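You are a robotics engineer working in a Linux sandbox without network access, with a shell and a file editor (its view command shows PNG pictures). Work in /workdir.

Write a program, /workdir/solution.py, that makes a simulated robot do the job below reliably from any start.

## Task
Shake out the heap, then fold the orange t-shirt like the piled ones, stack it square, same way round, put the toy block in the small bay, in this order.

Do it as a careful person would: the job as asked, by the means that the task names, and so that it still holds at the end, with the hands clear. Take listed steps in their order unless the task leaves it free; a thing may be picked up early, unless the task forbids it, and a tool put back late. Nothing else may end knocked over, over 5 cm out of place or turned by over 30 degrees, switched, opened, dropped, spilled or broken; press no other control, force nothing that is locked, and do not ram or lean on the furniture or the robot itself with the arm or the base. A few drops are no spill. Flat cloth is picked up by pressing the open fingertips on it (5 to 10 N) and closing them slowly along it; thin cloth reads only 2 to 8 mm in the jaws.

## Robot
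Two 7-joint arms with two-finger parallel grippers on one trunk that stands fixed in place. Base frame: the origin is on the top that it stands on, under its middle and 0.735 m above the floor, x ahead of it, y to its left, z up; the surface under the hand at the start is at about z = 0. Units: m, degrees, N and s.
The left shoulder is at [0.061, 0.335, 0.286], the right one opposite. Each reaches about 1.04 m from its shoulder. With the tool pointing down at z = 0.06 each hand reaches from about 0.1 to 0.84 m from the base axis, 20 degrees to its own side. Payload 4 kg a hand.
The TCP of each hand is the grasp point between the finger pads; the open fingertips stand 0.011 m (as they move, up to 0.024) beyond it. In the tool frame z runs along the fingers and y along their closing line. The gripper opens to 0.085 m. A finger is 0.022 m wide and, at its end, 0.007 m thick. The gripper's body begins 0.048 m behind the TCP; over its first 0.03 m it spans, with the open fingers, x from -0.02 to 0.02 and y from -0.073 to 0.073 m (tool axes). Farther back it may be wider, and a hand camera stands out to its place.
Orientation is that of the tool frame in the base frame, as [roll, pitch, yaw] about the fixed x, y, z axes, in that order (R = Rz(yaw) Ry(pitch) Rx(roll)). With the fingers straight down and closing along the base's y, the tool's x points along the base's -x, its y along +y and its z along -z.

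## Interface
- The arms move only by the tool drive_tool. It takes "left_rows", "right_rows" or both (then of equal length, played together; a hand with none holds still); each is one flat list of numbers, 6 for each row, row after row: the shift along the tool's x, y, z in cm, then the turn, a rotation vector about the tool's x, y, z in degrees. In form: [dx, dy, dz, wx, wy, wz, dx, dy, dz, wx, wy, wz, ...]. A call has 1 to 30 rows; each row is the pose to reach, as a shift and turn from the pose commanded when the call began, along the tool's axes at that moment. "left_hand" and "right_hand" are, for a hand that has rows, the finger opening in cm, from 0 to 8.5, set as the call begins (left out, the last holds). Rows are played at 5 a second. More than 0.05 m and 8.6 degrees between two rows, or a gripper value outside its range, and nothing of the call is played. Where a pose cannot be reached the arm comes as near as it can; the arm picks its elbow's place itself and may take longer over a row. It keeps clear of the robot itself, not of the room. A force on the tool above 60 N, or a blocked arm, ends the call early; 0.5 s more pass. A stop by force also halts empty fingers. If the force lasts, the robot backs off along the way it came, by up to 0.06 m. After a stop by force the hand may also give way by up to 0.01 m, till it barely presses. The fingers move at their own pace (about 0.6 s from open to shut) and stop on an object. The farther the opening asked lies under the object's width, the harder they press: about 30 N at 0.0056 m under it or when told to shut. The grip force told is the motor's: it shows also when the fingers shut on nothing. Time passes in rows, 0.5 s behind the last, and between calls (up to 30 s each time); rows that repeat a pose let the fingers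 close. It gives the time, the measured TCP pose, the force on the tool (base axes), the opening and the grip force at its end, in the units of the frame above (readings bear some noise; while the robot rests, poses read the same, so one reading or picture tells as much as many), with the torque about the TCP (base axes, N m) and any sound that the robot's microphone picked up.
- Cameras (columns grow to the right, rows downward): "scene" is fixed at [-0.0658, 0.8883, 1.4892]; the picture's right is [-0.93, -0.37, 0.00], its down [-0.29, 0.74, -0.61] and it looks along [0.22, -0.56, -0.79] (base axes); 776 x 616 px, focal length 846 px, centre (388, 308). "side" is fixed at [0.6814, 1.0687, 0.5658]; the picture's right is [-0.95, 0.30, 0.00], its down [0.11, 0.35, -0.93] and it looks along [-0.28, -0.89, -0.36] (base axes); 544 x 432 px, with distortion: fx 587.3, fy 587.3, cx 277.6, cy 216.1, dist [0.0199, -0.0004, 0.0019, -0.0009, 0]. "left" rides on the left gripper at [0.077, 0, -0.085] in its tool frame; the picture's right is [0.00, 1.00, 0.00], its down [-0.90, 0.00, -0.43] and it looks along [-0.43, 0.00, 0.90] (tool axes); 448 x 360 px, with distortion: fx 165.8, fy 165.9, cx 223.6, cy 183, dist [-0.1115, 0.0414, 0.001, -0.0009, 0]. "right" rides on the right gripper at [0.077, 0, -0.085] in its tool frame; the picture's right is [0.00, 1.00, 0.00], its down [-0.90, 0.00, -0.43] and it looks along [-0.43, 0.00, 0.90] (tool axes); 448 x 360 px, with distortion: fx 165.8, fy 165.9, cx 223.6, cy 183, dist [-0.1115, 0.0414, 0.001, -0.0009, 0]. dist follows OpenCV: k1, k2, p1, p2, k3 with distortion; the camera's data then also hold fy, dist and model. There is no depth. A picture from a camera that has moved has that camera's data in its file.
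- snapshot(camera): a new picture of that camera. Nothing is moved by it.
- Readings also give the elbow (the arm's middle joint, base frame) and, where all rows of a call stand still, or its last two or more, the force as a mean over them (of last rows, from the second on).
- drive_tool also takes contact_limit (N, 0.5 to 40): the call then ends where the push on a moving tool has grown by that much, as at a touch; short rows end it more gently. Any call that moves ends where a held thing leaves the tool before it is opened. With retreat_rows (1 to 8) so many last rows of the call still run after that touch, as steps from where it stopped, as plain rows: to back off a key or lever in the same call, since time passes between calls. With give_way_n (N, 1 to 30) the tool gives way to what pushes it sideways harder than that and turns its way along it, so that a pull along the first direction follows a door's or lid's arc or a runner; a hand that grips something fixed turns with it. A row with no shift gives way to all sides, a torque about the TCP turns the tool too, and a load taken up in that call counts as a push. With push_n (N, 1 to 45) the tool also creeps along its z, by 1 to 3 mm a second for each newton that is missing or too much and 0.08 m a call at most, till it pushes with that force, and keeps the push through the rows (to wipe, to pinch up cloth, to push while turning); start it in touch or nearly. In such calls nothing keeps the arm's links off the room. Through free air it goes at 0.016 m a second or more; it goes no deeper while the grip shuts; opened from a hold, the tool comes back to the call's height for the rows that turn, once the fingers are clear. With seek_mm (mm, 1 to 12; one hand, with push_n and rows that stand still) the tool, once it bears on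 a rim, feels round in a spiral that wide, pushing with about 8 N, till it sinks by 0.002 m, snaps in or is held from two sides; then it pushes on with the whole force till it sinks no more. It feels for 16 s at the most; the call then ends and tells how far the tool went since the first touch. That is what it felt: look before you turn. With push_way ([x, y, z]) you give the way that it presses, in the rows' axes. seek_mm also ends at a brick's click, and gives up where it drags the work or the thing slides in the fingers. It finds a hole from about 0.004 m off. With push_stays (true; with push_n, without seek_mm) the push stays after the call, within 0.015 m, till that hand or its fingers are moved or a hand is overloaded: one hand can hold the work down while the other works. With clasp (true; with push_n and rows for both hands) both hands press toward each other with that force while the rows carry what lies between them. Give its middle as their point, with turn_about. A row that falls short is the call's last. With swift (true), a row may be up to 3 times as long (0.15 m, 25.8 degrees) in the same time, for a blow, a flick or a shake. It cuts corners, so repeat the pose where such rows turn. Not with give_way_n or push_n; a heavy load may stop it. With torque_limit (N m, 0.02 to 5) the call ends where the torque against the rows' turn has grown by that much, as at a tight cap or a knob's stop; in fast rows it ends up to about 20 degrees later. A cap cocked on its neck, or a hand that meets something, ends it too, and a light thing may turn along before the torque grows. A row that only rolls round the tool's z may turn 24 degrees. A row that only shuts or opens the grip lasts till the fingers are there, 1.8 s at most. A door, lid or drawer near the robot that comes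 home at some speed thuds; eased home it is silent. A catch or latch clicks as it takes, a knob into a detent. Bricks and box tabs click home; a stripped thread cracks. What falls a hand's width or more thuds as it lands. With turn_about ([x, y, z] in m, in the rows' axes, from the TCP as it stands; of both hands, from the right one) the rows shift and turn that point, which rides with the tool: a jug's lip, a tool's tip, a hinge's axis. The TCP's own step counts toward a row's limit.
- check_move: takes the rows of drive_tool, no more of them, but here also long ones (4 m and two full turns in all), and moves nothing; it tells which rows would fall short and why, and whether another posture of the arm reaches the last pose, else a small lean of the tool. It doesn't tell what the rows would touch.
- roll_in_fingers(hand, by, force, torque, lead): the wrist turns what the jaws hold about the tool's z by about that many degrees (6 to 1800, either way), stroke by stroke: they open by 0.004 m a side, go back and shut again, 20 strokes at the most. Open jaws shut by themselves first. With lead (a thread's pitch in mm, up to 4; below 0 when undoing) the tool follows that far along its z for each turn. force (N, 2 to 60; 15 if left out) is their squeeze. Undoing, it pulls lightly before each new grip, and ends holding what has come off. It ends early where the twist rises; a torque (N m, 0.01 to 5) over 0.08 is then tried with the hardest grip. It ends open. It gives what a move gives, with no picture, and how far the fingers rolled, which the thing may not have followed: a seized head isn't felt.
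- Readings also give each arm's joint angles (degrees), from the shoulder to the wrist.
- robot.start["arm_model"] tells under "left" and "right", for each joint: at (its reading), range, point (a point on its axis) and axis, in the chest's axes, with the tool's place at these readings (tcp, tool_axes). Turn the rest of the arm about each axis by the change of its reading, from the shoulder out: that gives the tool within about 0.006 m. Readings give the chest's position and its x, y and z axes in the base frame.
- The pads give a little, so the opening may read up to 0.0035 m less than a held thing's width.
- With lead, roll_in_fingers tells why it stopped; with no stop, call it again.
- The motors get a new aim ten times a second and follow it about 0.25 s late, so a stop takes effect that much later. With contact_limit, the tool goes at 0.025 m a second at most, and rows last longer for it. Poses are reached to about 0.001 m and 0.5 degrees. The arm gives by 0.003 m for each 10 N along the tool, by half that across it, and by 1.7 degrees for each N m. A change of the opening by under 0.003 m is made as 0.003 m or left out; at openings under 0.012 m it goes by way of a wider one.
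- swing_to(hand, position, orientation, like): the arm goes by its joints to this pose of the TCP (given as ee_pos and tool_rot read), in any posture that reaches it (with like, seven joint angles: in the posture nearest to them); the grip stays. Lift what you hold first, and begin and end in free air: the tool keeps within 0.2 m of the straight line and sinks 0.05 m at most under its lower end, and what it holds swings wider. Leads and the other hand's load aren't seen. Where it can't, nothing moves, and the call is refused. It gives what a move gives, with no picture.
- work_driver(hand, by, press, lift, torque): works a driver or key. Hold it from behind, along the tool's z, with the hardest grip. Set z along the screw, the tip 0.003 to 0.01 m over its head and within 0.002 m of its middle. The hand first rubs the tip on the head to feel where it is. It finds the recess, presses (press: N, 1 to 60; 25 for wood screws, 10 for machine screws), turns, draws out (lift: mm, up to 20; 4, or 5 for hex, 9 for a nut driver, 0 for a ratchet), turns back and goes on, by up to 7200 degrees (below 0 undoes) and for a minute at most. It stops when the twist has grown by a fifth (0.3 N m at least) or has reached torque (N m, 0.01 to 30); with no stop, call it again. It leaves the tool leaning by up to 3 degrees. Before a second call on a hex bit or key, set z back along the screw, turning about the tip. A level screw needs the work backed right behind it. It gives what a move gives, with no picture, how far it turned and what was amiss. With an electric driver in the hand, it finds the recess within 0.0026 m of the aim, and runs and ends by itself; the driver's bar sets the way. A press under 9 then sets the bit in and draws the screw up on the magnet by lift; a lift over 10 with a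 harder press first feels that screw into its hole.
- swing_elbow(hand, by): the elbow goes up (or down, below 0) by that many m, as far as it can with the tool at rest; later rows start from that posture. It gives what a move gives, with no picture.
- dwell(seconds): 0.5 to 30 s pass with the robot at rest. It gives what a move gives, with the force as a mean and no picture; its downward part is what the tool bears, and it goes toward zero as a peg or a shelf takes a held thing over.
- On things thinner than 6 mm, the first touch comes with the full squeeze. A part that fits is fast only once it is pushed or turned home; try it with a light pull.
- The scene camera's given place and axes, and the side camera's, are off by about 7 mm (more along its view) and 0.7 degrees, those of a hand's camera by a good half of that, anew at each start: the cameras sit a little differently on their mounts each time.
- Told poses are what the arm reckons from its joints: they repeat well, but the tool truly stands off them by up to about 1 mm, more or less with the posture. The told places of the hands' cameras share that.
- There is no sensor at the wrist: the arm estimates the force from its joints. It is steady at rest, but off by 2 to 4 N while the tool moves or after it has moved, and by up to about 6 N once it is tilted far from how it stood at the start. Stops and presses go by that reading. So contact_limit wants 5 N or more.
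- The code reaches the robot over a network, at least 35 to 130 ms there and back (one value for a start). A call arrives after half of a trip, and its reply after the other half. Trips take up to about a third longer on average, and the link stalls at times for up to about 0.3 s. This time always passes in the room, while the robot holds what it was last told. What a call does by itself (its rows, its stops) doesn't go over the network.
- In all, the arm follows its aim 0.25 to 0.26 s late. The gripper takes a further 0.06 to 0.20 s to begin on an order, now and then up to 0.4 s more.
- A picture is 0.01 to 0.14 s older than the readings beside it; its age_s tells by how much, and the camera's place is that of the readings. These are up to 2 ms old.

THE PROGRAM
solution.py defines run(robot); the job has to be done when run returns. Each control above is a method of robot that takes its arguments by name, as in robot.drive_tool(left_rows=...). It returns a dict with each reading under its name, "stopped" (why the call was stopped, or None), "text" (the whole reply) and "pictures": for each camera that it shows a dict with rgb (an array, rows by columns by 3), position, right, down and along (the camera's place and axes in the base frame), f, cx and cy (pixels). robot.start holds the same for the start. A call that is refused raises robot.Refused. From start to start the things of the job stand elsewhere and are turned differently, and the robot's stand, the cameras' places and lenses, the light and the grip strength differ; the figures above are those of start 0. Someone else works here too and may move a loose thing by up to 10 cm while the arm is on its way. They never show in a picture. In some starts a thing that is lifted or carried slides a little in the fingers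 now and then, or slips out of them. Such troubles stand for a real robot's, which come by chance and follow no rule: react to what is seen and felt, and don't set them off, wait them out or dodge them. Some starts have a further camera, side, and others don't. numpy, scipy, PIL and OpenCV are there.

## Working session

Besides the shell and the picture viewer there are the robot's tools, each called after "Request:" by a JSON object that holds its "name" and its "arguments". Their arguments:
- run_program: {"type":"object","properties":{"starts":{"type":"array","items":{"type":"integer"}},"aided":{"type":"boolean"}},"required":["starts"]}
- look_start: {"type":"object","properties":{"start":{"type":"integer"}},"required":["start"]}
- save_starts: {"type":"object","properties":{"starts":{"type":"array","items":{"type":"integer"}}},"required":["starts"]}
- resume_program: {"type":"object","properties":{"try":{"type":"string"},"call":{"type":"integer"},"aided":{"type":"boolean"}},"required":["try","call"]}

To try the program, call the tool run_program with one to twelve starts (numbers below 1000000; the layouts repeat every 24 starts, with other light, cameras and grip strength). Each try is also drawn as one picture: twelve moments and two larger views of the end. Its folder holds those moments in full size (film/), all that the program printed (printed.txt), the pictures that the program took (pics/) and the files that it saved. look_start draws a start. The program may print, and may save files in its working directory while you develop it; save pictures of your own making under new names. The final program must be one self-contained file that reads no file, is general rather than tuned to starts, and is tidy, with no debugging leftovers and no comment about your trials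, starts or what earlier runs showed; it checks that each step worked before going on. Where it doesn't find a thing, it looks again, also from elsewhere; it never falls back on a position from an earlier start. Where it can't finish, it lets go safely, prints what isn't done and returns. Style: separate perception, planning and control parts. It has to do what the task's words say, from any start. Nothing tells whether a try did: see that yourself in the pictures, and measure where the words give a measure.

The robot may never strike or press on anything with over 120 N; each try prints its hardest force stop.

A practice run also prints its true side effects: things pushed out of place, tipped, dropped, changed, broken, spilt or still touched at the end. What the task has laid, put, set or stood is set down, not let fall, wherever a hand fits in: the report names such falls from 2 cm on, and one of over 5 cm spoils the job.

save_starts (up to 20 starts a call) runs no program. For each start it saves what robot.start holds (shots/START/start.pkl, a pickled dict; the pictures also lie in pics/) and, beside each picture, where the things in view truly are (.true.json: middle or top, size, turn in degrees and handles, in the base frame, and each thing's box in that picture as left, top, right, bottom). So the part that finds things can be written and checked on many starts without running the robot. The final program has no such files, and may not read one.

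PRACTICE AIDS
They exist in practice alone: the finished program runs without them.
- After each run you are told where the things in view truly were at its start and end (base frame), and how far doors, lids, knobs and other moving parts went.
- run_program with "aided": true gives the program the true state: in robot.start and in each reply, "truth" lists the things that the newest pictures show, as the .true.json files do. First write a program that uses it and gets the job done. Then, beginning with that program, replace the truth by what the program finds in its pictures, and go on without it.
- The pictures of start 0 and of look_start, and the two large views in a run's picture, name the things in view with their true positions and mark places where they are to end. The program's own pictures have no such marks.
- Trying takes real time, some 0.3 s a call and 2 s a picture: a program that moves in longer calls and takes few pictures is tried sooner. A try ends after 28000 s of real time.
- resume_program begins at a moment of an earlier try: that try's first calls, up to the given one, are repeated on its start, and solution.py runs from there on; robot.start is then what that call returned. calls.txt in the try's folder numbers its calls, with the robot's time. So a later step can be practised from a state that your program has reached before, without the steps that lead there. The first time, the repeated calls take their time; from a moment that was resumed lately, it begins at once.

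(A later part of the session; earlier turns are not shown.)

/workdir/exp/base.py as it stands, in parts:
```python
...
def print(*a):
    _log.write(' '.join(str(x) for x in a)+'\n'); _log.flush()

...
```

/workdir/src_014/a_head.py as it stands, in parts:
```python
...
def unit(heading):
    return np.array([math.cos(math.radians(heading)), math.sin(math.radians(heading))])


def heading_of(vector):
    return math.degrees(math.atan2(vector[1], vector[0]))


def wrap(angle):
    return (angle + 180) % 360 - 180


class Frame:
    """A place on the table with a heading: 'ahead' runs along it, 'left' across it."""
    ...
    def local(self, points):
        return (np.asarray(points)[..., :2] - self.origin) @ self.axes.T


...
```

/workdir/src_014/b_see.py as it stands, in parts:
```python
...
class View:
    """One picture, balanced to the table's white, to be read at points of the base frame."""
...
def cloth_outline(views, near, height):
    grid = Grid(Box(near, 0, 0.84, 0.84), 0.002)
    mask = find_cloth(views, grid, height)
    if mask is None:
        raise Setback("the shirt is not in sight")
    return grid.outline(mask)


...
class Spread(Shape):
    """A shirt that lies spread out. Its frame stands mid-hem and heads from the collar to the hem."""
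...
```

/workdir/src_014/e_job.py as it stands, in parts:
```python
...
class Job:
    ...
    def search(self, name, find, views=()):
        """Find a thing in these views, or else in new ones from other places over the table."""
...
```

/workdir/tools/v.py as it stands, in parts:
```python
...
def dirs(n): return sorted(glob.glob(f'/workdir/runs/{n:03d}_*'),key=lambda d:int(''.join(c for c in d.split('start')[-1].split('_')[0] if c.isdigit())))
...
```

```bash
cd /workdir && sed -n 222,275p src/c_plan.py; cat tools/s.py tools/mock2.py tools/stages.py tools/neck.py tools/flap.py tools/grips.py tools/kin.py
```

```text
def hang_and_lay(laid):
    frame = Frame(laid.at(-0.125, 0.03), laid.heading + 4)

    def held(ahead, z, lean, half=0.225, grip=None, pace=0.045):
        return both(lambda s: Way(frame.at(ahead, s * half), z, frame.heading + (70 if s > 0 else -90),
                                  lean * frame.axes[0]), grip, pace)
    shake = [(-0.03, 0.43), (-0.1, 0.35), (-0.03, 0.43), (-0.08, 0.36), (0.0, 0.35),
             (0.06, 0.335), (0.11, 0.32), (0.14, 0.305), (0.14, 0.305)]
    return ([held(0.0, 0.18, 15, half=0.17), held(-0.07, 0.38, 15)]
            + [held(ahead, z, 20, pace=SWIFT) for ahead, z in shake]
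            + [held(-0.12, 0.036, 5), held(-0.16, 0.011, 0), held(-0.16, 0.012, 0, grip=0.04), held(-0.16, 0.013, 0),
               held(-0.16, 0.010, 0, half=0.265), held(-0.16, 0.07, 0, half=0.265)])


def arc(start, end, z_start, z_end, rise, count=6):
    """Places and heights on a half ellipse."""
    turns = np.linspace(0, math.pi, count + 1)[1:]
    return [(start + (end - start) * (1 - math.cos(turn)) / 2,
             z_start + (z_end - z_start) * turn / math.pi + rise * math.sin(turn)) for turn in turns]


def turn_over(grips, ends, headings, press, land, rise, stroke, tilt=0, end_lean=15, opening=0.035):
    """Pinch an edge with both hands, swing it over to the ends, and stroke it flat while letting go."""
    onward = normalised(sum(ends[hand] - grips[hand] for hand in HANDS))
    beats = pinch({hand: Way(grips[hand], press, headings[hand], tilt * onward) for hand in HANDS}, opening)
    paths = {hand: arc(grips[hand], ends[hand], press + 0.006, land, rise[hand]) for hand in HANDS}
    for k, lean in enumerate(np.linspace(tilt + 5, -end_lean, 6)):
        beats.append(Beat({hand: Way(*paths[hand][k], headings[hand], lean * onward) for hand in HANDS}))
    for k, (length, lift) in enumerate(stroke):
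        beats.append(Beat({hand: Way(ends[hand] + length * onward, land + lift, headings[hand], -end_lean * onward,
                                     (0, 0.5 if lift < 0.02 else 0)) for hand in HANDS}, 0.02 if k == 0 else None, 0.03))
    return beats


SHOULDER_LENGTH, BODY_WIDTH, FOLD_WIDTH, SHOULDER_GRIP, DRAWN = 0.405, 0.315, 0.165, 0.11, 0.045
TUNE = dict(flap_press=0.006, flap_tilt=0, creases={1: (0.085, 0.087), -1: (0.082, 0.068)}, side_slack=0.016, half_over=0.006,
            carry_land=0.010, carry_lean=15, carry_stroke=((0, 0), (0.002, 0), (0.02, 0.012), (0.03, 0.05)))


def crosswise(heading):
    """The hands' headings with which their fingers close along a heading."""
    return [{"left": heading + left, "right": heading + right} for left, right in ((90, -90), (-90, -90), (90, 90))]


def open_collar(shirt, seams):
    """Turn back the shoulders, which lie folded over onto the shirt's back, and draw the shirt smooth."""
    grips = {hand: seams[hand] - 0.006 * shirt.axes[0] for hand in HANDS}
    ends = {hand: shirt.at(-0.378 - DRAWN, SHOULDER_GRIP * SIDE[hand]) for hand in HANDS}
    rise = {hand: 0.3 * np.linalg.norm(ends[hand] - grips[hand]) for hand in HANDS}
    stroke = ((0, 0), (0.002, 0), (0.026, 0.004), (0.036, 0.05))
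    return [turn_over(grips, ends, headings, TUNE["flap_press"], 0.005, rise, stroke, TUNE["flap_tilt"], 10, 0.04)
            for headings in crosswise(shirt.heading)]

from tools.v import *
import json,time
def mod(parts=('a_head','b_see')):
    g={}; exec(compile(''.join(open(f'/workdir/src/{p}.py').read() for p in parts),'src','exec'),g)
    import types; return types.SimpleNamespace(**g)
def truth(i):
    T={}
    for f in glob.glob(f'/workdir/shots/{i}/pics/*.true.json'):
        for t in json.load(open(f))['things']: T[t['name']]=t
    return T
def start(i): return pk(f'/workdir/shots/{i}/start.pkl')
"""Kinematic stand-in with crude pictures: catches logic errors before a real try."""
from tools.s import *
from scipy.spatial.transform import Rotation as Rot
import runpy
HN=('left','right')
def fr(o,h):
    h=np.radians(h); A=np.array([[np.cos(h),np.sin(h)],[-np.sin(h),np.cos(h)]]); return lambda P: np.array(o[:2])+np.array(P,float)@A
def rect(l,w,c=0): return [(c+l/2,w/2),(c+l/2,-w/2),(c-l/2,-w/2),(c-l/2,w/2)]
def sym(P): return P+[(a,-b) for a,b in P[::-1]]
class Refused(Exception): pass
class Mock:
    Refused=Refused
    def __init__(s,i):
        s.start=start(i); s.T=truth(i); s.start['truth']=list(s.T.values()); s.t=0; s.stage=0; s.held=False; s.i=i
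        s.pose={h:(np.array(s.start[h+'_ee_pos']),Rot.from_euler('xyz',s.start[h+'_tool_rot'],degrees=True).as_matrix()) for h in HN}; s.w=dict.fromkeys(HN,0.085)
        S=mod(); s.wall=S.find_back_wall([S.View(p,0.085 if n in HN else None) for n,p in s.start['pictures'].items()])
        sh=s.T['orange t-shirt']; n=np.array(sh['neck'])-sh['centre']
        s.cloth=fr(sh['centre'],np.degrees(np.arctan2(n[1],n[0])))([(.086,-.096),(.129,-.019),(.08,.05),(0,.08),(-.092,.08),(-.09,0),(-.06,-.07)]); s.cz=0.005
        s.block=np.array(s.T['toy block']['centre'][:2]); s.byaw=s.T['toy block']['yaw']; s.rows=0
    def reply(s):
        r=dict(s.start); r['time_s']=round(s.t,1); r['text']=''; r['stopped']=None
        for h in HN:
            sh=np.array([.061,.335*(1 if h=='left' else -1),.286]); r[h+'_elbow']=sh+(0,0,.4); r[h+'_joint angles']=[0,30,0,80,0,80,0]
        for h in HN: r[h+'_ee_pos']=s.pose[h][0].round(4); r[h+'_tool_rot']=Rot.from_matrix(s.pose[h][1]).as_euler('xyz',degrees=True); r[h+'_grip_width']=s.w[h]
        return r
    def snapshot(s,camera):
        p=dict(s.start['pictures'][camera])
        if camera in HN:
            t,R=s.pose[camera]; p.update(position=t+R@[.077,0,-.085],right=R@[0,1,0],down=R@[-.9027,0,-.4302],along=R@[-.4302,0,.9027])
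            v,u=np.indices((360,448)); K=np.array([[p['f'],0,p['cx']],[0,p['fy'],p['cy']],[0,0,1]])
            xy=cv2.undistortPoints(np.c_[u.ravel(),v.ravel()].astype(float)[:,None],K,np.array(p['dist']))[:,0]
            d=p['along']+xy[:,:1]*p['right']+xy[:,1:]*p['down']; im=np.full((360*448,3),170,np.uint8)
            te=s.T['folded teal t-shirt']; P=fr(te['centre'],te['yaw']+90)
            polys=[(P(rect(.36,.25,-.031)),.018,(120,105,80)),(P(rect(.205,.172)),.04,(45,80,77)),(P(rect(.01,.07,.06)),.047,(38,68,66)),*[(fr(s.block,s.byaw)(rect(.04,.04)),z,(160,112,85)) for z in (.004,.022,.04)],(s.cloth,s.cz,(140,80,43))]+[(q,.005,(105,60,32)) for q in getattr(s,'lines',[])]
            for k,c in enumerate([(110,45,42),(150,130,60),(50,85,64),(50,72,98)]): polys.append((fr(s.wall.origin,s.wall.heading)(np.array(rect(.05,.06))+(0,.1*k-.15)),.03,c))
            for poly,z,c in polys:
                k=(z-p['position'][2])/np.minimum(d[:,2],-1e-3); X=p['position'][:2]+k[:,None]*d[:,:2]
                m=np.zeros((1200,2000),np.uint8); cv2.fillPoly(m,[np.rint((poly[:,::-1]+(1,.2))*1000).astype(np.int32)],1)
                I=np.rint((X+(.2,1))*1000).astype(int); ok=(I>=0).all(1)&(I<(1200,2000)).all(1); ok[ok]=m[I[ok,0],I[ok,1]]>0; im[ok]=c
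            p['rgb']=im.reshape(360,448,3)
        r=s.reply(); r['pictures']={camera:p}; return r
    def tips(s): return [s.pose[h][0]+.024*s.pose[h][1][:,2] for h in HN]
    def release(s):
        a,b=s.tips(); d=a-b; h=np.degrees(np.arctan2(d[1],d[0]))-90; s.stage+=1
        if s.stage==1:
            s.F=fr(fr((a+b)/2,h)([(.287,-.028)])[0],h-4); s.cloth=s.F(sym([(0,.157),(-.21,.157),(-.25,.235),(-.285,.23)])); s.lines=[s.F([(-.18,k*.07),(-.177,k*.07),(-.212,k*.15),(-.215,k*.15)]) for k in (1,-1)]
        if s.stage==2: F0=s.F; s.F=lambda P: F0(np.array(P,float)-(.04,0)); s.lines=[]; s.cloth=s.F(sym([(0,.157),(-.27,.157),(-.28,.21),(-.33,.24),(-.38,.16),(-.426,.055)]))
        if s.stage==3: s.cloth=s.F([(0,.09),(-.41,.09),(-.426,.05),(-.426,-.055),(-.38,-.16),(-.33,-.24),(-.28,-.21),(-.27,-.157),(0,-.157)])
        if s.stage==4: s.cloth=s.F(sym([(0,.09),(-.405,.09),(-.426,.055)])); s.cz=.008
        if s.stage==5: s.cloth=s.F(sym([(0.015,.055),(0,.09),(-.2,.09)])); s.cz=.015
        if s.stage==6: s.cloth=fr((a+b)/2,h)(rect(.21,.18,.09)); s.cz=.06
    def drive_tool(s,left_rows=None,right_rows=None,swift=False,left_hand=None,right_hand=None,**kw):
        rows={h:np.array(r).reshape(-1,6) for h,r in (('left',left_rows),('right',right_rows)) if r is not None}
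        g=dict(left=left_hand,right=right_hand)
        if s.held and any(g[h] for h in HN):
            if s.held=='cloth': s.release()
            else: s.block=s.tips()[HN.index(s.held)][:2]
            s.held=False
        for h in HN:
            if g[h] is not None: s.w[h]=max(g[h]/100,0.003)
        for h,t in zip(HN,s.tips()):
            if g[h] is not None and np.linalg.norm(t[:2]-s.block)<0.02 and t[2]<.04 and g[h]<4: s.held=h; s.w[h]=0.039
        if left_hand==0 and right_hand==0: s.held='cloth'
        for h,r in rows.items():
            assert 1<=len(r)<=30; s.rows+=len(r)/2
            r=np.r_[np.zeros((1,6)),r]; k=3 if swift else 1
            assert np.linalg.norm(np.diff(r[:,:3],axis=0),axis=1).max()<5*k,'step'
            q=Rot.from_rotvec(r[:,3:],degrees=True); assert np.degrees((q[:-1].inv()*q[1:]).magnitude()).max()<8.6*k,'turn'
            p,R=s.pose[h]; s.pose[h]=(p+R@r[-1,:3]/100,R@q[-1].as_matrix())
        s.t+=0.3+0.2*len(r); return s.reply()
    def dwell(s,seconds): s.t+=seconds; return s.reply()
    def swing_elbow(s,**k): return s.reply()
    def swing_to(s,**k): return s.reply()
def go(k,path='/workdir/solution.py'):
    d=f'/tmp/mock_start{k}'; os.makedirs(d,exist_ok=True); os.chdir(d)
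    m=Mock(k%24); runpy.run_path(path)['run'](m); os.chdir('/workdir'); return m
if __name__=='__main__':
    for k in map(int,sys.argv[1:]):
        t=time.time()
        try: m=go(k); err='t=%.0f'%m.t
        except Exception as e:
            import traceback; err=traceback.format_exc()[-500:]
        L=open(f'/tmp/mock_start{k}/log.txt').read().split('\n')
        print(k,[l[l.index('laid'):l.index('pile err')] for l in L if l.startswith('= survey')],' '.join(l.replace(' strain ',':') for l in L if ' strain' in l and float(l.split()[-1])>1.5),[l[:90] for l in L if l.startswith(('SETB','CRASH'))],err,'%.0fs'%(time.time()-t),flush=True)
"""python -m tools.stages RUN tags [starts]: overhead views of the shirt at the tagged looks."""
from tools.s import *
S=mod()
def fused(d,tag,size=0.56,res=0.002,z=0.005,heading=None,centre=None):
    P=[pk(f) for f in sorted(glob.glob(f'{d}/{tag}_left.pkl')+glob.glob(f'{d}/{tag}_right.pkl'))]
    if not P: return None
    V=[S.View(p,0.03) for p in P]
    if centre is None:
        m=S.find_cloth(V,S.TABLE_GRID,z); centre=S.TABLE_GRID.points[m].mean(0) if m is not None else np.mean([p['position'][:2] for p in P],0)
    if heading is None: heading=S.heading_of(P[0]['position']-P[1]['position'])-90 if len(P)>1 else 0
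    size=np.broadcast_to(size,2)
    g=S.Grid(S.Box(centre,heading,*size),res); X=np.dstack([g.points,np.full(g.points.shape[:2],z)]); out=np.zeros(X.shape); best=np.full(X.shape[:2],9.)
    for v in V:
        u,w=v.project(X); im=cv2.remap(v.camera['rgb'].astype(np.float32),u,w,cv2.INTER_CUBIC)*np.median(v.image/(v.camera['rgb']+4.),axis=(0,1))
        dist=np.linalg.norm(X-v.position,axis=2)+(cv2.remap(v.clear,u,w,cv2.INTER_LINEAR)<0.99)-0.15*(v is V[-1]); k=dist<best; out[k]=im[k]; best=np.minimum(best,dist)
    return np.ascontiguousarray(np.clip(out*235,0,255).astype(np.uint8)[::-1,::-1,::-1])
if __name__=='__main__':
    run=int(sys.argv[1]); tags=sys.argv[2].split(','); res=float(sys.argv[3]); cols=int(sys.argv[4]); only=sys.argv[5:]
    ims=[];lab=[]
    for t in tags:
        for d in dirs(run):
            n=d.split('start')[-1]
            if only and n not in only: continue
            small=t[:2] in ('s4','s5','he')
            o=fused(d,t,0.34 if small else 0.54,res*(0.34/0.54 if small else 1),z=0.06 if t[:2]=='s5' else 0.015 if t[:2]=='s4' else 0.005)
            if o is not None: ims.append(o); lab.append(n+' '+t)
    cv2.imwrite('out/a.png',mont(ims,cols,1.0,lab))
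"""python -m tools.neck RUN tags cols starts..: close views with the true neck and corners marked"""
from tools.sides import *
from tools.stages import fused
run=int(sys.argv[1]); cols=int(sys.argv[3]); only=sys.argv[4:]; ims=[];lab=[]
KEY=dict(s2='is_open True',s3='is_halved False',s4='is_halved True',s5='is_stacked True')
for tag in sys.argv[2].split(','):
  for d in dirs(run):
    n=d.split('start')[-1]
    if only and n not in only: continue
    try:
        T=truths(d); txt=open(d+'/log.txt').read(); f=last(d,tag,'right'); name=os.path.basename(f)[:-4]; t=T[name]
        m=re.findall(KEY[tag]+r' \[(.*?)\] (\S+)',txt)[-1]; B=S.Frame(np.array(m[0].split(),float),float(m[1]))
        c=B.at(dict(s2=-.3,s3=-.1).get(tag,0)); size=(0.28,0.5) if tag=='s2' else (0.28,0.26); res=.00095 if tag!='s2' else .00095*.5/.26
        o=fused(d,name.split('_')[0],size,res,dict(s5=.06,s4=.015).get(tag,.005),B.heading,c); H,W=o.shape[:2]; F=S.Frame(c,B.heading)
        for q,col in [(t[2],(0,255,0))]+[(q,(255,0,0)) for q in t[1][:2]]+[(q,(255,255,0)) for q in t[1][2:]]:
            a,b=F.local(q); cv2.circle(o,(int(W/2-b/res),int(H/2-a/res)),4,col,1,cv2.LINE_AA)
        if tag=='s5':
            P=re.findall(r'pile true \[(.*?)\] (\S+)',txt)
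            if P:
                box=S.Box(np.array(P[-1][0].split(),float),float(P[-1][1]),.217,.178); q=F.local(box.corners())
                cv2.polylines(o,[np.c_[W/2-q[:,1]/res,H/2-q[:,0]/res].astype(np.int32)],True,(0,255,255),1,cv2.LINE_AA)
        ims.append(cv2.copyMakeBorder(o,0,max(0,295-H),0,0,cv2.BORDER_CONSTANT)[:295]); lab.append(n+' '+tag)
    except Exception as e: pass
cv2.imwrite('out/a.png',mont(ims,cols,1.0,lab))
"""python -m tools.flap RUN...: readings at the collar pinch."""
from tools.s import *
import re
for run in map(int,sys.argv[1:]):
  for d in dirs(run):
    L=open(d+'/log.txt').read().split('\n'); tune=[l for l in L if l.startswith('tune')]
    i=[k for k,l in enumerate(L) if l.startswith('flap strain')]
    if not i: continue
    i=i[0]; j=([k for k,l in enumerate(L) if k>i and (l.startswith(('=','SETB')) or ' strain' in l)]+[len(L)-3])[0]
    out=[]
    for k in range(i,j):
        if re.search(r"_hand': 0(\.0)?[,}]",L[k]):
            row=[]
            for h in (1,2):
                m=re.match(r'\s+([lr]) (\[.*?\]) (\[.*?\]) w (\S+)',L[k+h]); row.append('%s z%.1f f%.0f w%.1f'%(m[1],1000*eval(m[2])[2]-24,eval(m[3])[2],1000*float(m[4])))
            out.append(' '.join(row))
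    T=[l for l in L[j:] if l.startswith('  truth')][:1]; T0=[l for l in L[:i] if l.startswith('  truth')][-1:]
    mv=''
    if T:
        a,b=[np.array(eval(re.search(r'\[\[.*\]\]',t[0])[0]))[:2,:2] for t in (T0,T)]; mv='hem moved %s open %s'%((np.linalg.norm(a-b,axis=1)*1000).round(),T[0].split()[-2])
    t=eval(tune[0][5:]) if tune else {}
    print(d.split('/')[-1][:13].ljust(13),t.get('flap_press'),t.get('flap_tilt'),' | '.join(out),mv)
"""python -m tools.grips RUN...: openings and forces at each pinch"""
import sys,re,glob
from tools.v import dirs
for run in map(int,sys.argv[1:]):
  for d in dirs(run):
    L=open(d+'/log.txt').read().split('\n'); tag='';out=[]
    for k,l in enumerate(L):
        if ' strain ' in l: tag=l.split()[0]
        if re.search(r"_hand': 0[,}]",l) and 'drive_tool' in l:
            def w(j):
                r=[]
                for q in L[j+1:j+3]:
                    m=re.search(r'\] \[(.*?)\] w (\S+) (\S+)',q); r.append((float(m.group(2))*1000,float(m.group(1).split(',')[2])))
                return r
            nxt=next((j for j in range(k+1,len(L)) if 'drive_tool' in L[j]),k); a,b=w(k),w(nxt)
            out.append('%s %.1f/%.1f>%.1f/%.1f(%d,%d)'%(tag[:2],a[0][0],a[1][0],b[0][0],b[1][0],a[0][1],a[1][1]))
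    print(d.split('start')[-1].rjust(4),' '.join(out))
import numpy as np, pickle
from scipy.spatial.transform import Rotation as Rot
S=pickle.load(open('/workdir/shots/0/start.pkl','rb'))
CH=np.array(S['chest position'])
DOWN = np.array([[-1., 0, 0], [0, 1, 0], [0, 0, -1]])
def Rz(d): return Rot.from_euler('z', d, degrees=True).as_matrix()
def Ry(d): return Rot.from_euler('y', d, degrees=True).as_matrix()
def Rx(d): return Rot.from_euler('x', d, degrees=True).as_matrix()
def rod(a,t):
    K=np.array([[0,-a[2],a[1]],[a[2],0,-a[0]],[-a[1],a[0],0]]); return np.eye(3)+np.sin(t)*K+(1-np.cos(t))*K@K
def fk(h,q):
    m=S['arm_model'][h]; R=np.eye(3); t=np.zeros(3); P=[];Ax=[]
    for i in range(7):
        a=np.array(m['axis'][i]); a=a/np.linalg.norm(a); p=np.array(m['point'][i])
        P.append(R@p+t+CH); Ax.append(R@a)
        Ri=rod(a,np.radians(q[i]-m['at'][i]))
        t=R@(p-Ri@p)+t; R=R@Ri
    return R@np.array(m['tcp'])+t+CH, R@np.array(m['tool_axes']).T, np.array(P), np.array(Ax)
def ik(h,p,R,q,it=60):
    rg=np.array(S['arm_model'][h]['range']); q=np.array(q,float)
    for k in range(it):
        x,M,P,Ax=fk(h,q)
        e=np.r_[p-x,0.3*Rot.from_matrix(R@M.T).as_rotvec()]
        if np.linalg.norm(e)<3e-4: break
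        J=np.r_[np.cross(Ax,x-P).T,0.3*Ax.T]
        for _ in range(3):
            dq=np.degrees(J.T@np.linalg.solve(J@J.T+1e-3*np.eye(6),e))
            bad=((q>=rg[:,1]-1e-6)&(dq>0))|((q<=rg[:,0]+1e-6)&(dq<0))
            if not bad.any(): break
            J[:,bad]=0
        dq*=min(1,15/max(abs(dq).max(),1e-9)); q=np.clip(q+dq,rg[:,0],rg[:,1])
    return q,np.linalg.norm(e)
```

View /workdir/start0/pics/000_scene.png

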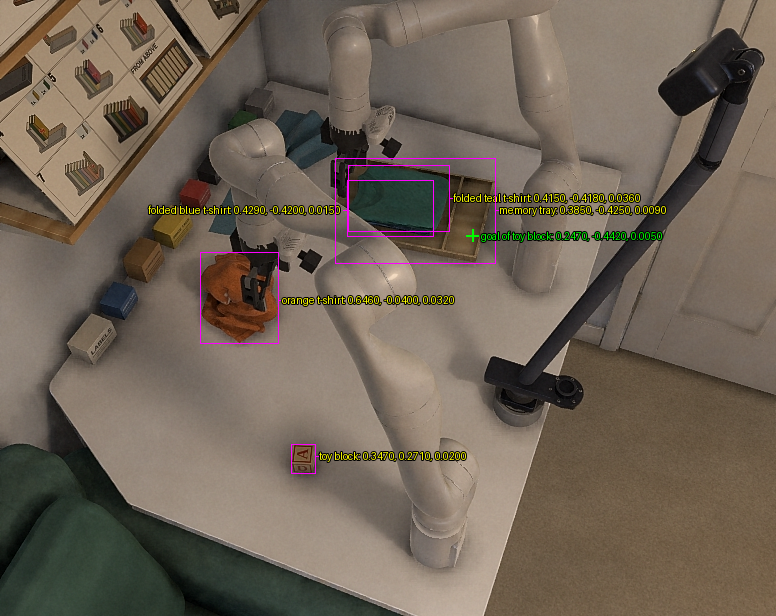

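```bash
cd /workdir && sed -n 264,312p src/c_plan.py; cat tools/v.py tools/sides.py | head -60; nproc; free -g | head -2; df -h /workdir | tail -1
```

```text
    return [{"left": heading + left, "right": heading + right} for left, right in ((90, -90), (-90, -90), (90, 90))]


def open_collar(shirt, seams):
    """Turn back the shoulders, which lie folded over onto the shirt's back, and draw the shirt smooth."""
    grips = {hand: seams[hand] - 0.006 * shirt.axes[0] for hand in HANDS}
    ends = {hand: shirt.at(-0.378 - DRAWN, SHOULDER_GRIP * SIDE[hand]) for hand in HANDS}
    rise = {hand: 0.3 * np.linalg.norm(ends[hand] - grips[hand]) for hand in HANDS}
    stroke = ((0, 0), (0.002, 0), (0.026, 0.004), (0.036, 0.05))
    return [turn_over(grips, ends, headings, TUNE["flap_press"], 0.005, rise, stroke, TUNE["flap_tilt"], 10, 0.04)
            for headings in crosswise(shirt.heading)]


def fold_side(shirt, sign, hem, cuff, neck):
    """Fold one side with its sleeve over the back; either hand may take the hem."""
    at_hem, at_neck = TUNE["creases"][sign]
    start, end = shirt.at(0, hem + sign * (at_hem - BODY_WIDTH / 2)), shirt.at(-0.33, neck + sign * at_neck)
    crease = Frame(start, heading_of(start - end))
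    corners = crease.local([shirt.at(-0.022, hem), shirt.at(*cuff)])
    grips = [crease.at(ahead, left - sign * 0.004) for ahead, left in corners]
    ends = [crease.at(ahead, sign * min(TUNE["side_slack"] - sign * left, sign * left)) for ahead, left in corners]
    stroke = ((0, 0), (0.002, 0), (0.03, 0.012), (0.04, 0.05))
    return [turn_over(dict(zip(order, grips)), dict(zip(order, ends)), dict(zip(order, shirt.heading + np.array([0, turn]))),
                      PRESS, 0.007, dict(zip(order, 0.62 * abs(corners[:, 1]))), stroke, end_lean=20)
            for order in (HANDS, HANDS[::-1]) for turn in (0, -25, 25)]


def fold_in_half(strip, shoulders):
    """Bring the shoulders of the strip over onto its hem."""
    grips = {hand: strip.at(ahead + 0.009, left) for hand, (ahead, left) in shoulders.items()}
    ends = {hand: strip.at(strip.length / 2 + TUNE["half_over"] - 0.016, left) for hand, (_, left) in shoulders.items()}
    stroke = ((0, 0), (0.002, 0), (0.025, 0.004), (0.04, 0.05))
    return [turn_over(grips, ends, headings, PRESS + 0.001, 0.014, dict.fromkeys(HANDS, 0.14), stroke, tilt=7)
            for headings in crosswise(strip.heading)]


def stack(packet, corners, pile, base):
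    """Take the folded shirt by its fold, carry it hanging and draw it out on the pile."""
    hang, land = packet.length - 0.005, PILE_TOP + TUNE["carry_land"]
    goal = Frame(pile.at(0.002, 0.004), pile.heading)

    def beats(headings):
        def held(frame, ahead, z, lean, grip=None, pace=0.04, firm=(0, 0)):
            return Beat({hand: Way(frame.at(corners[hand][0] + 0.008 + ahead, corners[hand][1]), z,
                                   headings[hand] + wrap(frame.heading - packet.heading), lean * frame.axes[0], firm)
                         for hand in HANDS}, grip, pace)
        plan = pinch(held(packet, 0, base + 0.003, 12).ways, 0.04)
        plan += [held(packet, 0.01, base + 0.04, 8), held(packet, 0.3 * hang, base + 0.55 * hang, 5),
                 held(packet, 0.7 * hang, base + hang, 0), held(packet, 0.7 * hang, PILE_TOP + hang + 0.04, 0),
import sys,glob,os; sys.path.insert(0,'/workdir/tools')
from geo import *
def pk(f): return pickle.load(open(f,'rb'))
def dirs(n): return sorted(glob.glob(f'/workdir/runs/{n:03d}_*'),key=lambda d:int(''.join(c for c in d.split('start')[-1].split('_')[0] if c.isdigit())))
def rgb(p,size=None,g=1.5):
    o=np.clip(p['rgb'][:,:,::-1]*float(g),0,255).astype(np.uint8)
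    return cv2.resize(o,size,interpolation=cv2.INTER_CUBIC if size[0]>o.shape[1] else cv2.INTER_AREA) if size else o
"""python -m tools.sides RUN: edges (mm) left/right of the true neck's line at the stages"""
from tools.s import *
import re,ast
S=mod()
def truths(d):
    out={};last=None
    for l in open(d+'/log.txt'):
        if l.startswith('  truth'):
            m=re.match(r'  truth (\[.*?\]) (\[\[.*?\]\]) (\[.*?\]) (\S+) (\S+)',l); last=[np.array(ast.literal_eval(x)) for x in m.groups()]
        if ' snap ' in l: out[l.split()[-1]]=last
    return out
def last(d,tag,cam): 
    f=sorted(glob.glob(f'{d}/{tag}*_{cam}.pkl')); return f[-1] if f else None
if __name__=='__main__':
  for d in dirs(int(sys.argv[1])):
    T=truths(d); row=d.split('start')[-1].rjust(4)
    txt=open(d+'/log.txt').read()
    for tag,z,key in (('s3',.006,'is_halved False'),('s4',.012,'is_halved True'),('s5',.06,'is_stacked True')):
        try:
            fs=[f for f in (last(d,tag,'left'),last(d,tag,'right')) if f]; t=T[os.path.basename(fs[-1])[:-4]]
            m=re.findall(key+r' \[(.*?)\] (\S+)',txt)[-1]; c=np.array(m[0].split(),float); h=float(m[1])
            o=S.cloth_outline([S.View(pk(f),.02) for f in fs],c,z); B=S.Frame(c,h); loc=B.local(o); n=B.local(t[2])[1]
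            st=(-.17,-.1,0,.1,.17) if tag=='s3' else (-.07,0,.07)
            row+=' |%s n%+3d '%(tag,1000*n)+' '.join('%d/%d'%(1000*(loc[abs(loc[:,0]-a)<.005,1].max()-n),1000*(n-loc[abs(loc[:,0]-a)<.005,1].min())) for a in st)
            if tag!='s3': row+=' L%d'%(1000*np.ptp(loc[:,0]))+' hem '+' '.join('%d,%d'%tuple(1000*B.local(q)) for q in t[1][:2])
        except Exception as e: row+=' |'+tag+' -'
    print(row)
2
               total        used        free      shared  buff/cache   available
Mem:               3           0           3           0           0           3
/dev/vda        252G  3.4G   78G   5% /
```

```bash
cd /workdir && python -m tools.flap 10 11 12 13 14 2>/dev/null; python -m tools.stages 14 s1,s2 0.0022 6; ls runs
```

```text
010_start288  0.006 None l z7.3 f4 w2.7 r z6.6 f1 w2.7 hem moved [53. 45.] open 0.93
010_start313  0.006 None l z7.6 f4 w3.2 r z6.4 f-1 w2.9 hem moved [180. 109.] open 0.85
010_start338  0.006 None l z6.2 f2 w2.5 r z5.9 f1 w3.2 hem moved [26. 66.] open 0.95
010_start367  0.006 None l z7.4 f1 w2.0 r z6.4 f2 w2.5 hem moved [12. 58.] open 0.93
010_start393  0.006 None l z7.4 f5 w3.6 r z5.6 f1 w2.7 hem moved [74. 60.] open 0.94
010_start431  0.006 None l z7.2 f4 w2.8 r z5.6 f3 w2.3 hem moved [50. 42.] open 0.94
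010_start449  0.006 None l z6.6 f3 w2.5 r z6.3 f4 w2.5 hem moved [46. 48.] open 0.94
010_start466  0.006 None l z7.8 f2 w2.4 r z5.7 f0 w2.4 hem moved [44. 42.] open 0.94
010_start485  0.006 None l z7.9 f3 w2.8 r z7.1 f2 w2.4 hem moved [46. 52.] open 0.94
010_start516  0.006 None l z7.6 f2 w2.5 r z6.8 f2 w2.0 hem moved [59. 49.] open 0.94
010_start548  0.006 None l z7.5 f4 w2.9 r z5.9 f1 w2.3 hem moved [41. 55.] open 0.94
010_start573  0.006 None l z7.2 f3 w2.3 r z6.0 f-0 w2.3 hem moved [24. 43.] open 0.94
014_start911  0.0075 0 l z8.5 f3 w2.3 r z9.8 f3 w2.0 hem moved [67. 50.] open 0.93
014_start922  0.005 6 l z5.9 f4 w3.6 r z7.1 f-2 w2.6 hem moved [45. 45.] open 0.93
014_start952  0.006 0 l z9.0 f4 w2.8 r z7.0 f1 w2.3 hem moved [193. 119.] open 0.81
014_start983  0.0075 0 l z8.4 f2 w2.5 r z9.2 f1 w2.5 hem moved [56. 47.] open 0.94
014_start991  0.005 6 l z8.0 f2 w3.6 r z5.9 f1 w3.1 hem moved [46. 37.] open 0.93
014_start1009 0.006 0 l z5.9 f1 w2.3 r z6.0 f2 w2.3 hem moved [22. 49.] open 0.94
014_start1045 0.0075 0 l z8.0 f3 w2.7 r z7.5 f0 w3.2 hem moved [226. 273.] open 0.56
014_start1077 0.005 6 l z5.5 f4 w3.2 r z5.7 f2 w2.8 hem moved [28. 32.] open 0.94
014_start1097 0.006 0 l z7.3 f1 w3.6 r z6.4 f2 w2.8 hem moved [251. 205.] open 0.76
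014_start1106 0.0075 0 l z7.7 f1 w2.0 r z7.8 f-1 w2.3 hem moved [47. 34.] open 0.95
014_start1142 0.005 6 l z6.3 f1 w3.6 r z5.8 f3 w2.7 hem moved [19. 36.] open 0.94
003_start0
004_start17
004_start20
005_start17
005_start20
006_start116
006_start140
006_start164
006_start188
006_start20
006_start44
006_start68
006_start92
007_start20
007_start236
007_start260
007_start284
007_start44
007_start68
008_start20
008_start236
008_start260
008_start284
008_start44
008_start68
009_start133
009_start15
009_start156
009_start185
009_start202
009_start235
009_start24
009_start245
009_start284
009_start49
009_start80
009_start99
010_start288
010_start313
010_start338
010_start367
010_start393
010_start431
010_start449
010_start466
010_start485
010_start516
010_start548
010_start573
014_start1009
014_start1045
014_start1077
014_start1097
014_start1106
014_start1142
014_start871
014_start911
014_start922
014_start952
014_start983
014_start991
015_start1045
```

View /workdir/out/a.png

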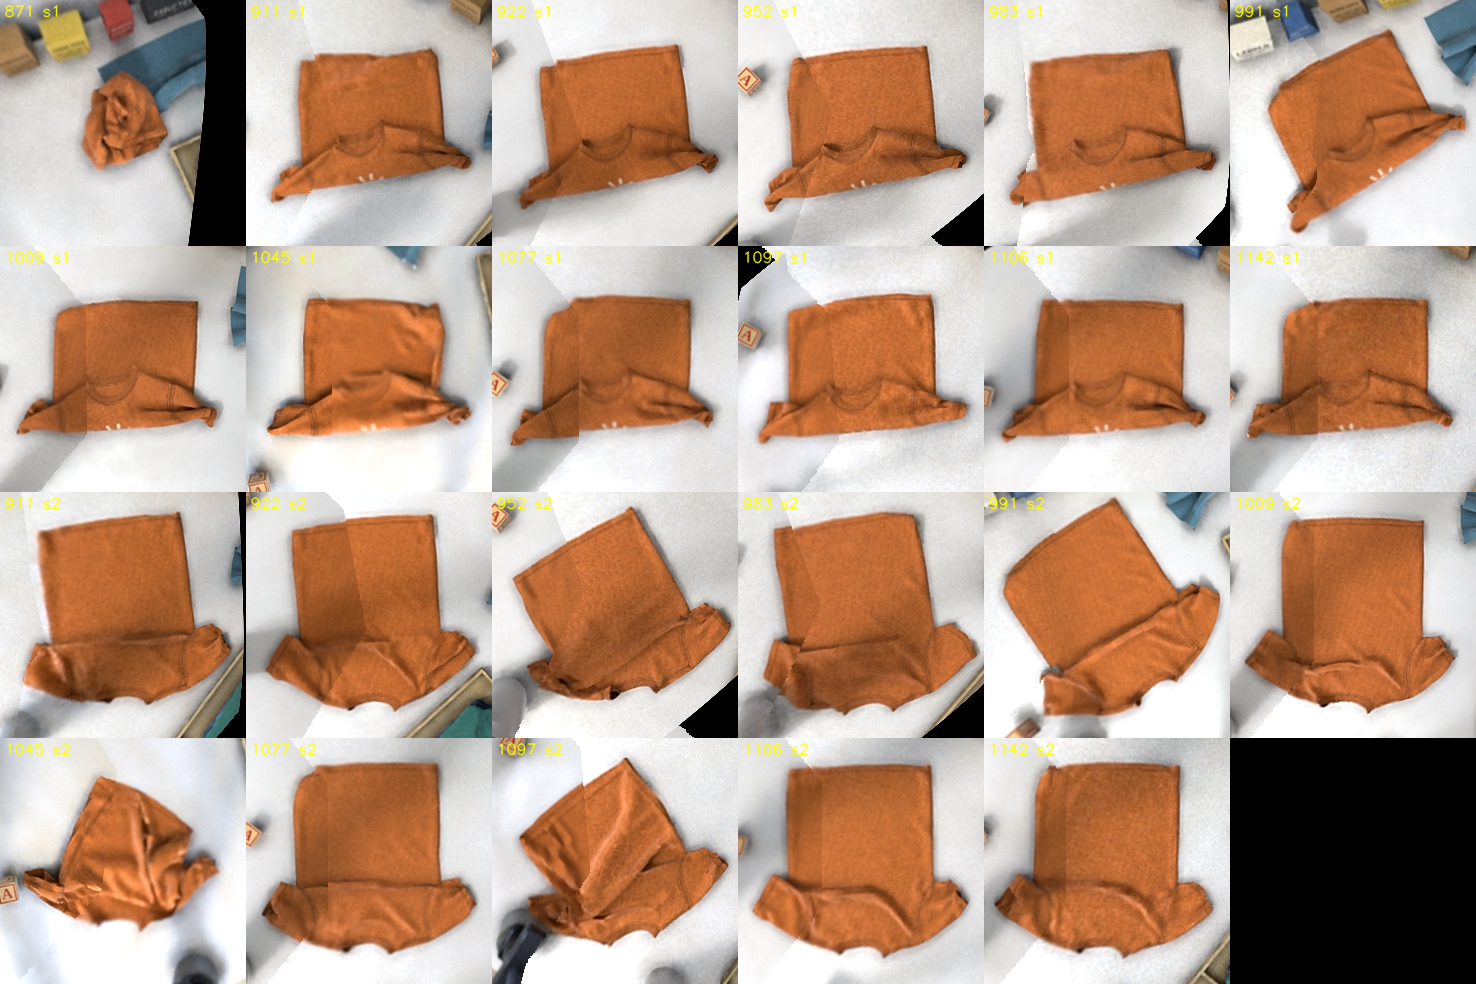

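```bash
cd /workdir && cat > tools/st.py <<'EOF'
"""python -m tools.st RUN..: measures of the spread shirt at s1*/s2* looks"""
from tools.s import *
import re
S=mod()
for run in map(int,sys.argv[1:]):
  for d in dirs(run):
    txt=open(d+'/log.txt').read(); m=re.search(r'laid \[(.*?)\] (\S+)',txt)
    if not m: continue
    laid=S.Frame(np.array(m[1].split(),float),float(m[2]))
    row=d.split('start')[-1].rjust(4)
    for f in sorted(glob.glob(d+'/s[12]*_left.pkl'))[:3]:
        try:
            o=S.cloth_outline([S.View(pk(g),.02) for g in (f,f.replace('left','right'))],laid.at(-.2),.004)
            tips=[]
            for s in (1,-1):
                r=o@S.unit(laid.heading+110*s); tips.append(o[r>r.max()-.003].mean(0))
            line=S.Frame(np.mean(tips,0),S.heading_of(tips[0]-tips[1])-90); loc=line.local(o)
            row+=' |%s span %d bulge %d turn %d'%(os.path.basename(f)[:-9],1000*np.linalg.norm(tips[0]-tips[1]),-1000*loc[abs(loc[:,1])<.12,0].min(),S.wrap(line.heading-laid.heading))
            sp=S.Spread(o,laid.heading); c=sp.frame.local(np.array(tips))*1000
            row+=' w%d L%d h%d c %d,%d %d,%d'%(1000*sp.width,1000*sp.length,S.wrap(sp.frame.heading-laid.heading),*c.ravel())
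        except Exception as e: row+=' ERR'
    print(row)
EOF
python -m tools.st 10 14; python -m tools.cal
```

```text
 288 |s1 span 445 bulge 4 turn 3 w319 L287 h-1 c -304,233 -265,-210 |s2 span 453 bulge 103 turn -1 w317 L401 h0 c -306,228 -315,-225
 313 |s1 span 460 bulge 11 turn 4 w322 L286 h0 c -303,234 -263,-224 |s2 span 449 bulge 109 turn 5 w324 L377 h18 c -231,226 -335,-210
 338 |s1 span 442 bulge 7 turn 4 w313 L272 h1 c -283,238 -260,-203 |s2 span 469 bulge 97 turn -4 w310 L397 h-2 c -306,240 -324,-228
 367 |s1 span 450 bulge 9 turn 2 w319 L282 h-2 c -297,236 -260,-212 |s2 span 455 bulge 96 turn -3 w318 L396 h-5 c -327,219 -306,-234
 393 |s1 span 452 bulge 6 turn 5 w318 L287 h0 c -305,230 -262,-219 |s2 span 462 bulge 103 turn 0 w318 L400 h1 c -312,232 -317,-230
 431 |s1 span 447 bulge 5 turn 6 w316 L282 h-1 c -312,230 -250,-212 |s2 span 466 bulge 95 turn 0 w313 L394 h0 c -318,236 -316,-229
 449 |s1 span 451 bulge 4 turn 3 w318 L283 h2 c -290,241 -278,-210 |s2 span 472 bulge 91 turn -2 w307 L392 h0 c -299,237 -329,-233
 466 |s1 span 454 bulge 7 turn 4 w315 L289 h-1 c -308,233 -263,-218 |s2 span 463 bulge 105 turn -1 w314 L403 h-1 c -314,232 -318,-230
 485 |s1 span 435 bulge 8 turn 2 w314 L283 h-1 c -299,231 -270,-203 |s2 span 448 bulge 103 turn 0 w312 L404 h0 c -313,229 -313,-219
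 516 |s1 span 440 bulge 3 turn 2 w309 L287 h0 c -298,230 -276,-209 |s2 span 465 bulge 91 turn -1 w308 L395 h1 c -307,231 -329,-233
 548 |s1 span 448 bulge 6 turn 6 w314 L288 h2 c -300,239 -270,-208 |s2 span 455 bulge 103 turn 0 w307 L400 h2 c -305,232 -320,-222
 573 |s1 span 445 bulge 10 turn 4 w312 L280 h0 c -288,234 -261,-210 |s2 span 447 bulge 99 turn 1 w314 L396 h1 c -308,223 -313,-223
 871 |s1 span 168 bulge 28 turn 1 w169 L154 h21 c -95,103 -153,-54
 911 |s1 span 435 bulge 0 turn 5 w308 L262 h-2 c -294,220 -236,-211 |s2 span 446 bulge 88 turn 0 w311 L379 h0 c -310,223 -309,-223
 922 |s1 span 436 bulge 4 turn 4 w310 L280 h0 c -292,233 -265,-202 |s2 span 453 bulge 103 turn 0 w309 L399 h0 c -305,233 -310,-219
 952 |s1 span 445 bulge 10 turn 2 w311 L292 h-4 c -318,223 -257,-217 |s2 span 444 bulge 96 turn 0 w309 L356 h15 c -216,217 -331,-211 |s2b span 444 bulge 95 turn 0 w308 L354 h15 c -217,217 -330,-212
 983 |s1 span 451 bulge 7 turn 3 w319 L274 h0 c -293,226 -256,-223 |s2 span 461 bulge 99 turn -2 w316 L400 h0 c -310,225 -342,-234
 991 |s1 span 438 bulge 2 turn 3 w318 L280 h-2 c -300,223 -260,-213 |s2 span 452 bulge 96 turn 0 w318 L400 h0 c -313,222 -312,-230
1009 |s1 span 425 bulge 8 turn 3 w307 L269 h0 c -277,231 -253,-193 |s2 span 449 bulge 103 turn 1 w305 L397 h0 c -313,230 -304,-218
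1045 |s1 span 440 bulge 17 turn 4 w301 L277 h-3 c -294,219 -235,-217 |s2 span 419 bulge 112 turn 2 w265 L272 h-9 c -228,217 -136,-192 |s2b span 422 bulge 108 turn 2 w270 L274 h-8 c -220,218 -140,-195
1077 |s1 span 435 bulge 2 turn 6 w315 L276 h0 c -310,226 -259,-205 |s2 span 456 bulge 93 turn 1 w313 L392 h0 c -317,230 -312,-226
1097 |s1 span 451 bulge 13 turn 3 w313 L282 h1 c -277,241 -268,-210 |s2 span 438 bulge 106 turn 9 w293 L342 h19 c -215,213 -288,-218 |s2b span 438 bulge 106 turn 8 w303 L343 h20 c -205,229 -295,-199
1106 |s1 span 439 bulge 6 turn 5 w317 L278 h0 c -298,230 -253,-206 |s2 span 458 bulge 98 turn 1 w315 L393 h1 c -311,234 -311,-223
1142 |s1 span 440 bulge 5 turn 3 w313 L278 h2 c -284,239 -273,-201 |s2 span 466 bulge 96 turn 0 w310 L399 h2 c -307,243 -323,-222
14.76908540725708 [454.274  -1.796   0.17    1.193   0.918] [281.124   3.063   2.543   4.675   0.013] [  0.    -13.5    -6.3   -13.5     0.851] [703.      8.1     6.     14.7     0.939]
[[ 12.      3.     -5.1    -6.      0.851]
 [684.      1.8    -3.     -0.6     0.852]
 [604.     -2.1    -0.6    -0.      0.882]
 [642.     -3.6    -4.5     8.1     0.883]
 [  4.      2.4     2.4     4.2     0.885]
 [638.     -2.7     2.4     0.9     0.886]
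 [625.      0.9    -0.6    -3.9     0.887]
 [601.     -4.5    -5.1     6.3     0.887]]
[ 0.075 -0.001 -0.085 -0.432 -0.003  0.902  0.085] [ 0.079  0.001 -0.08  -0.428  0.003  0.904  0.085]
```

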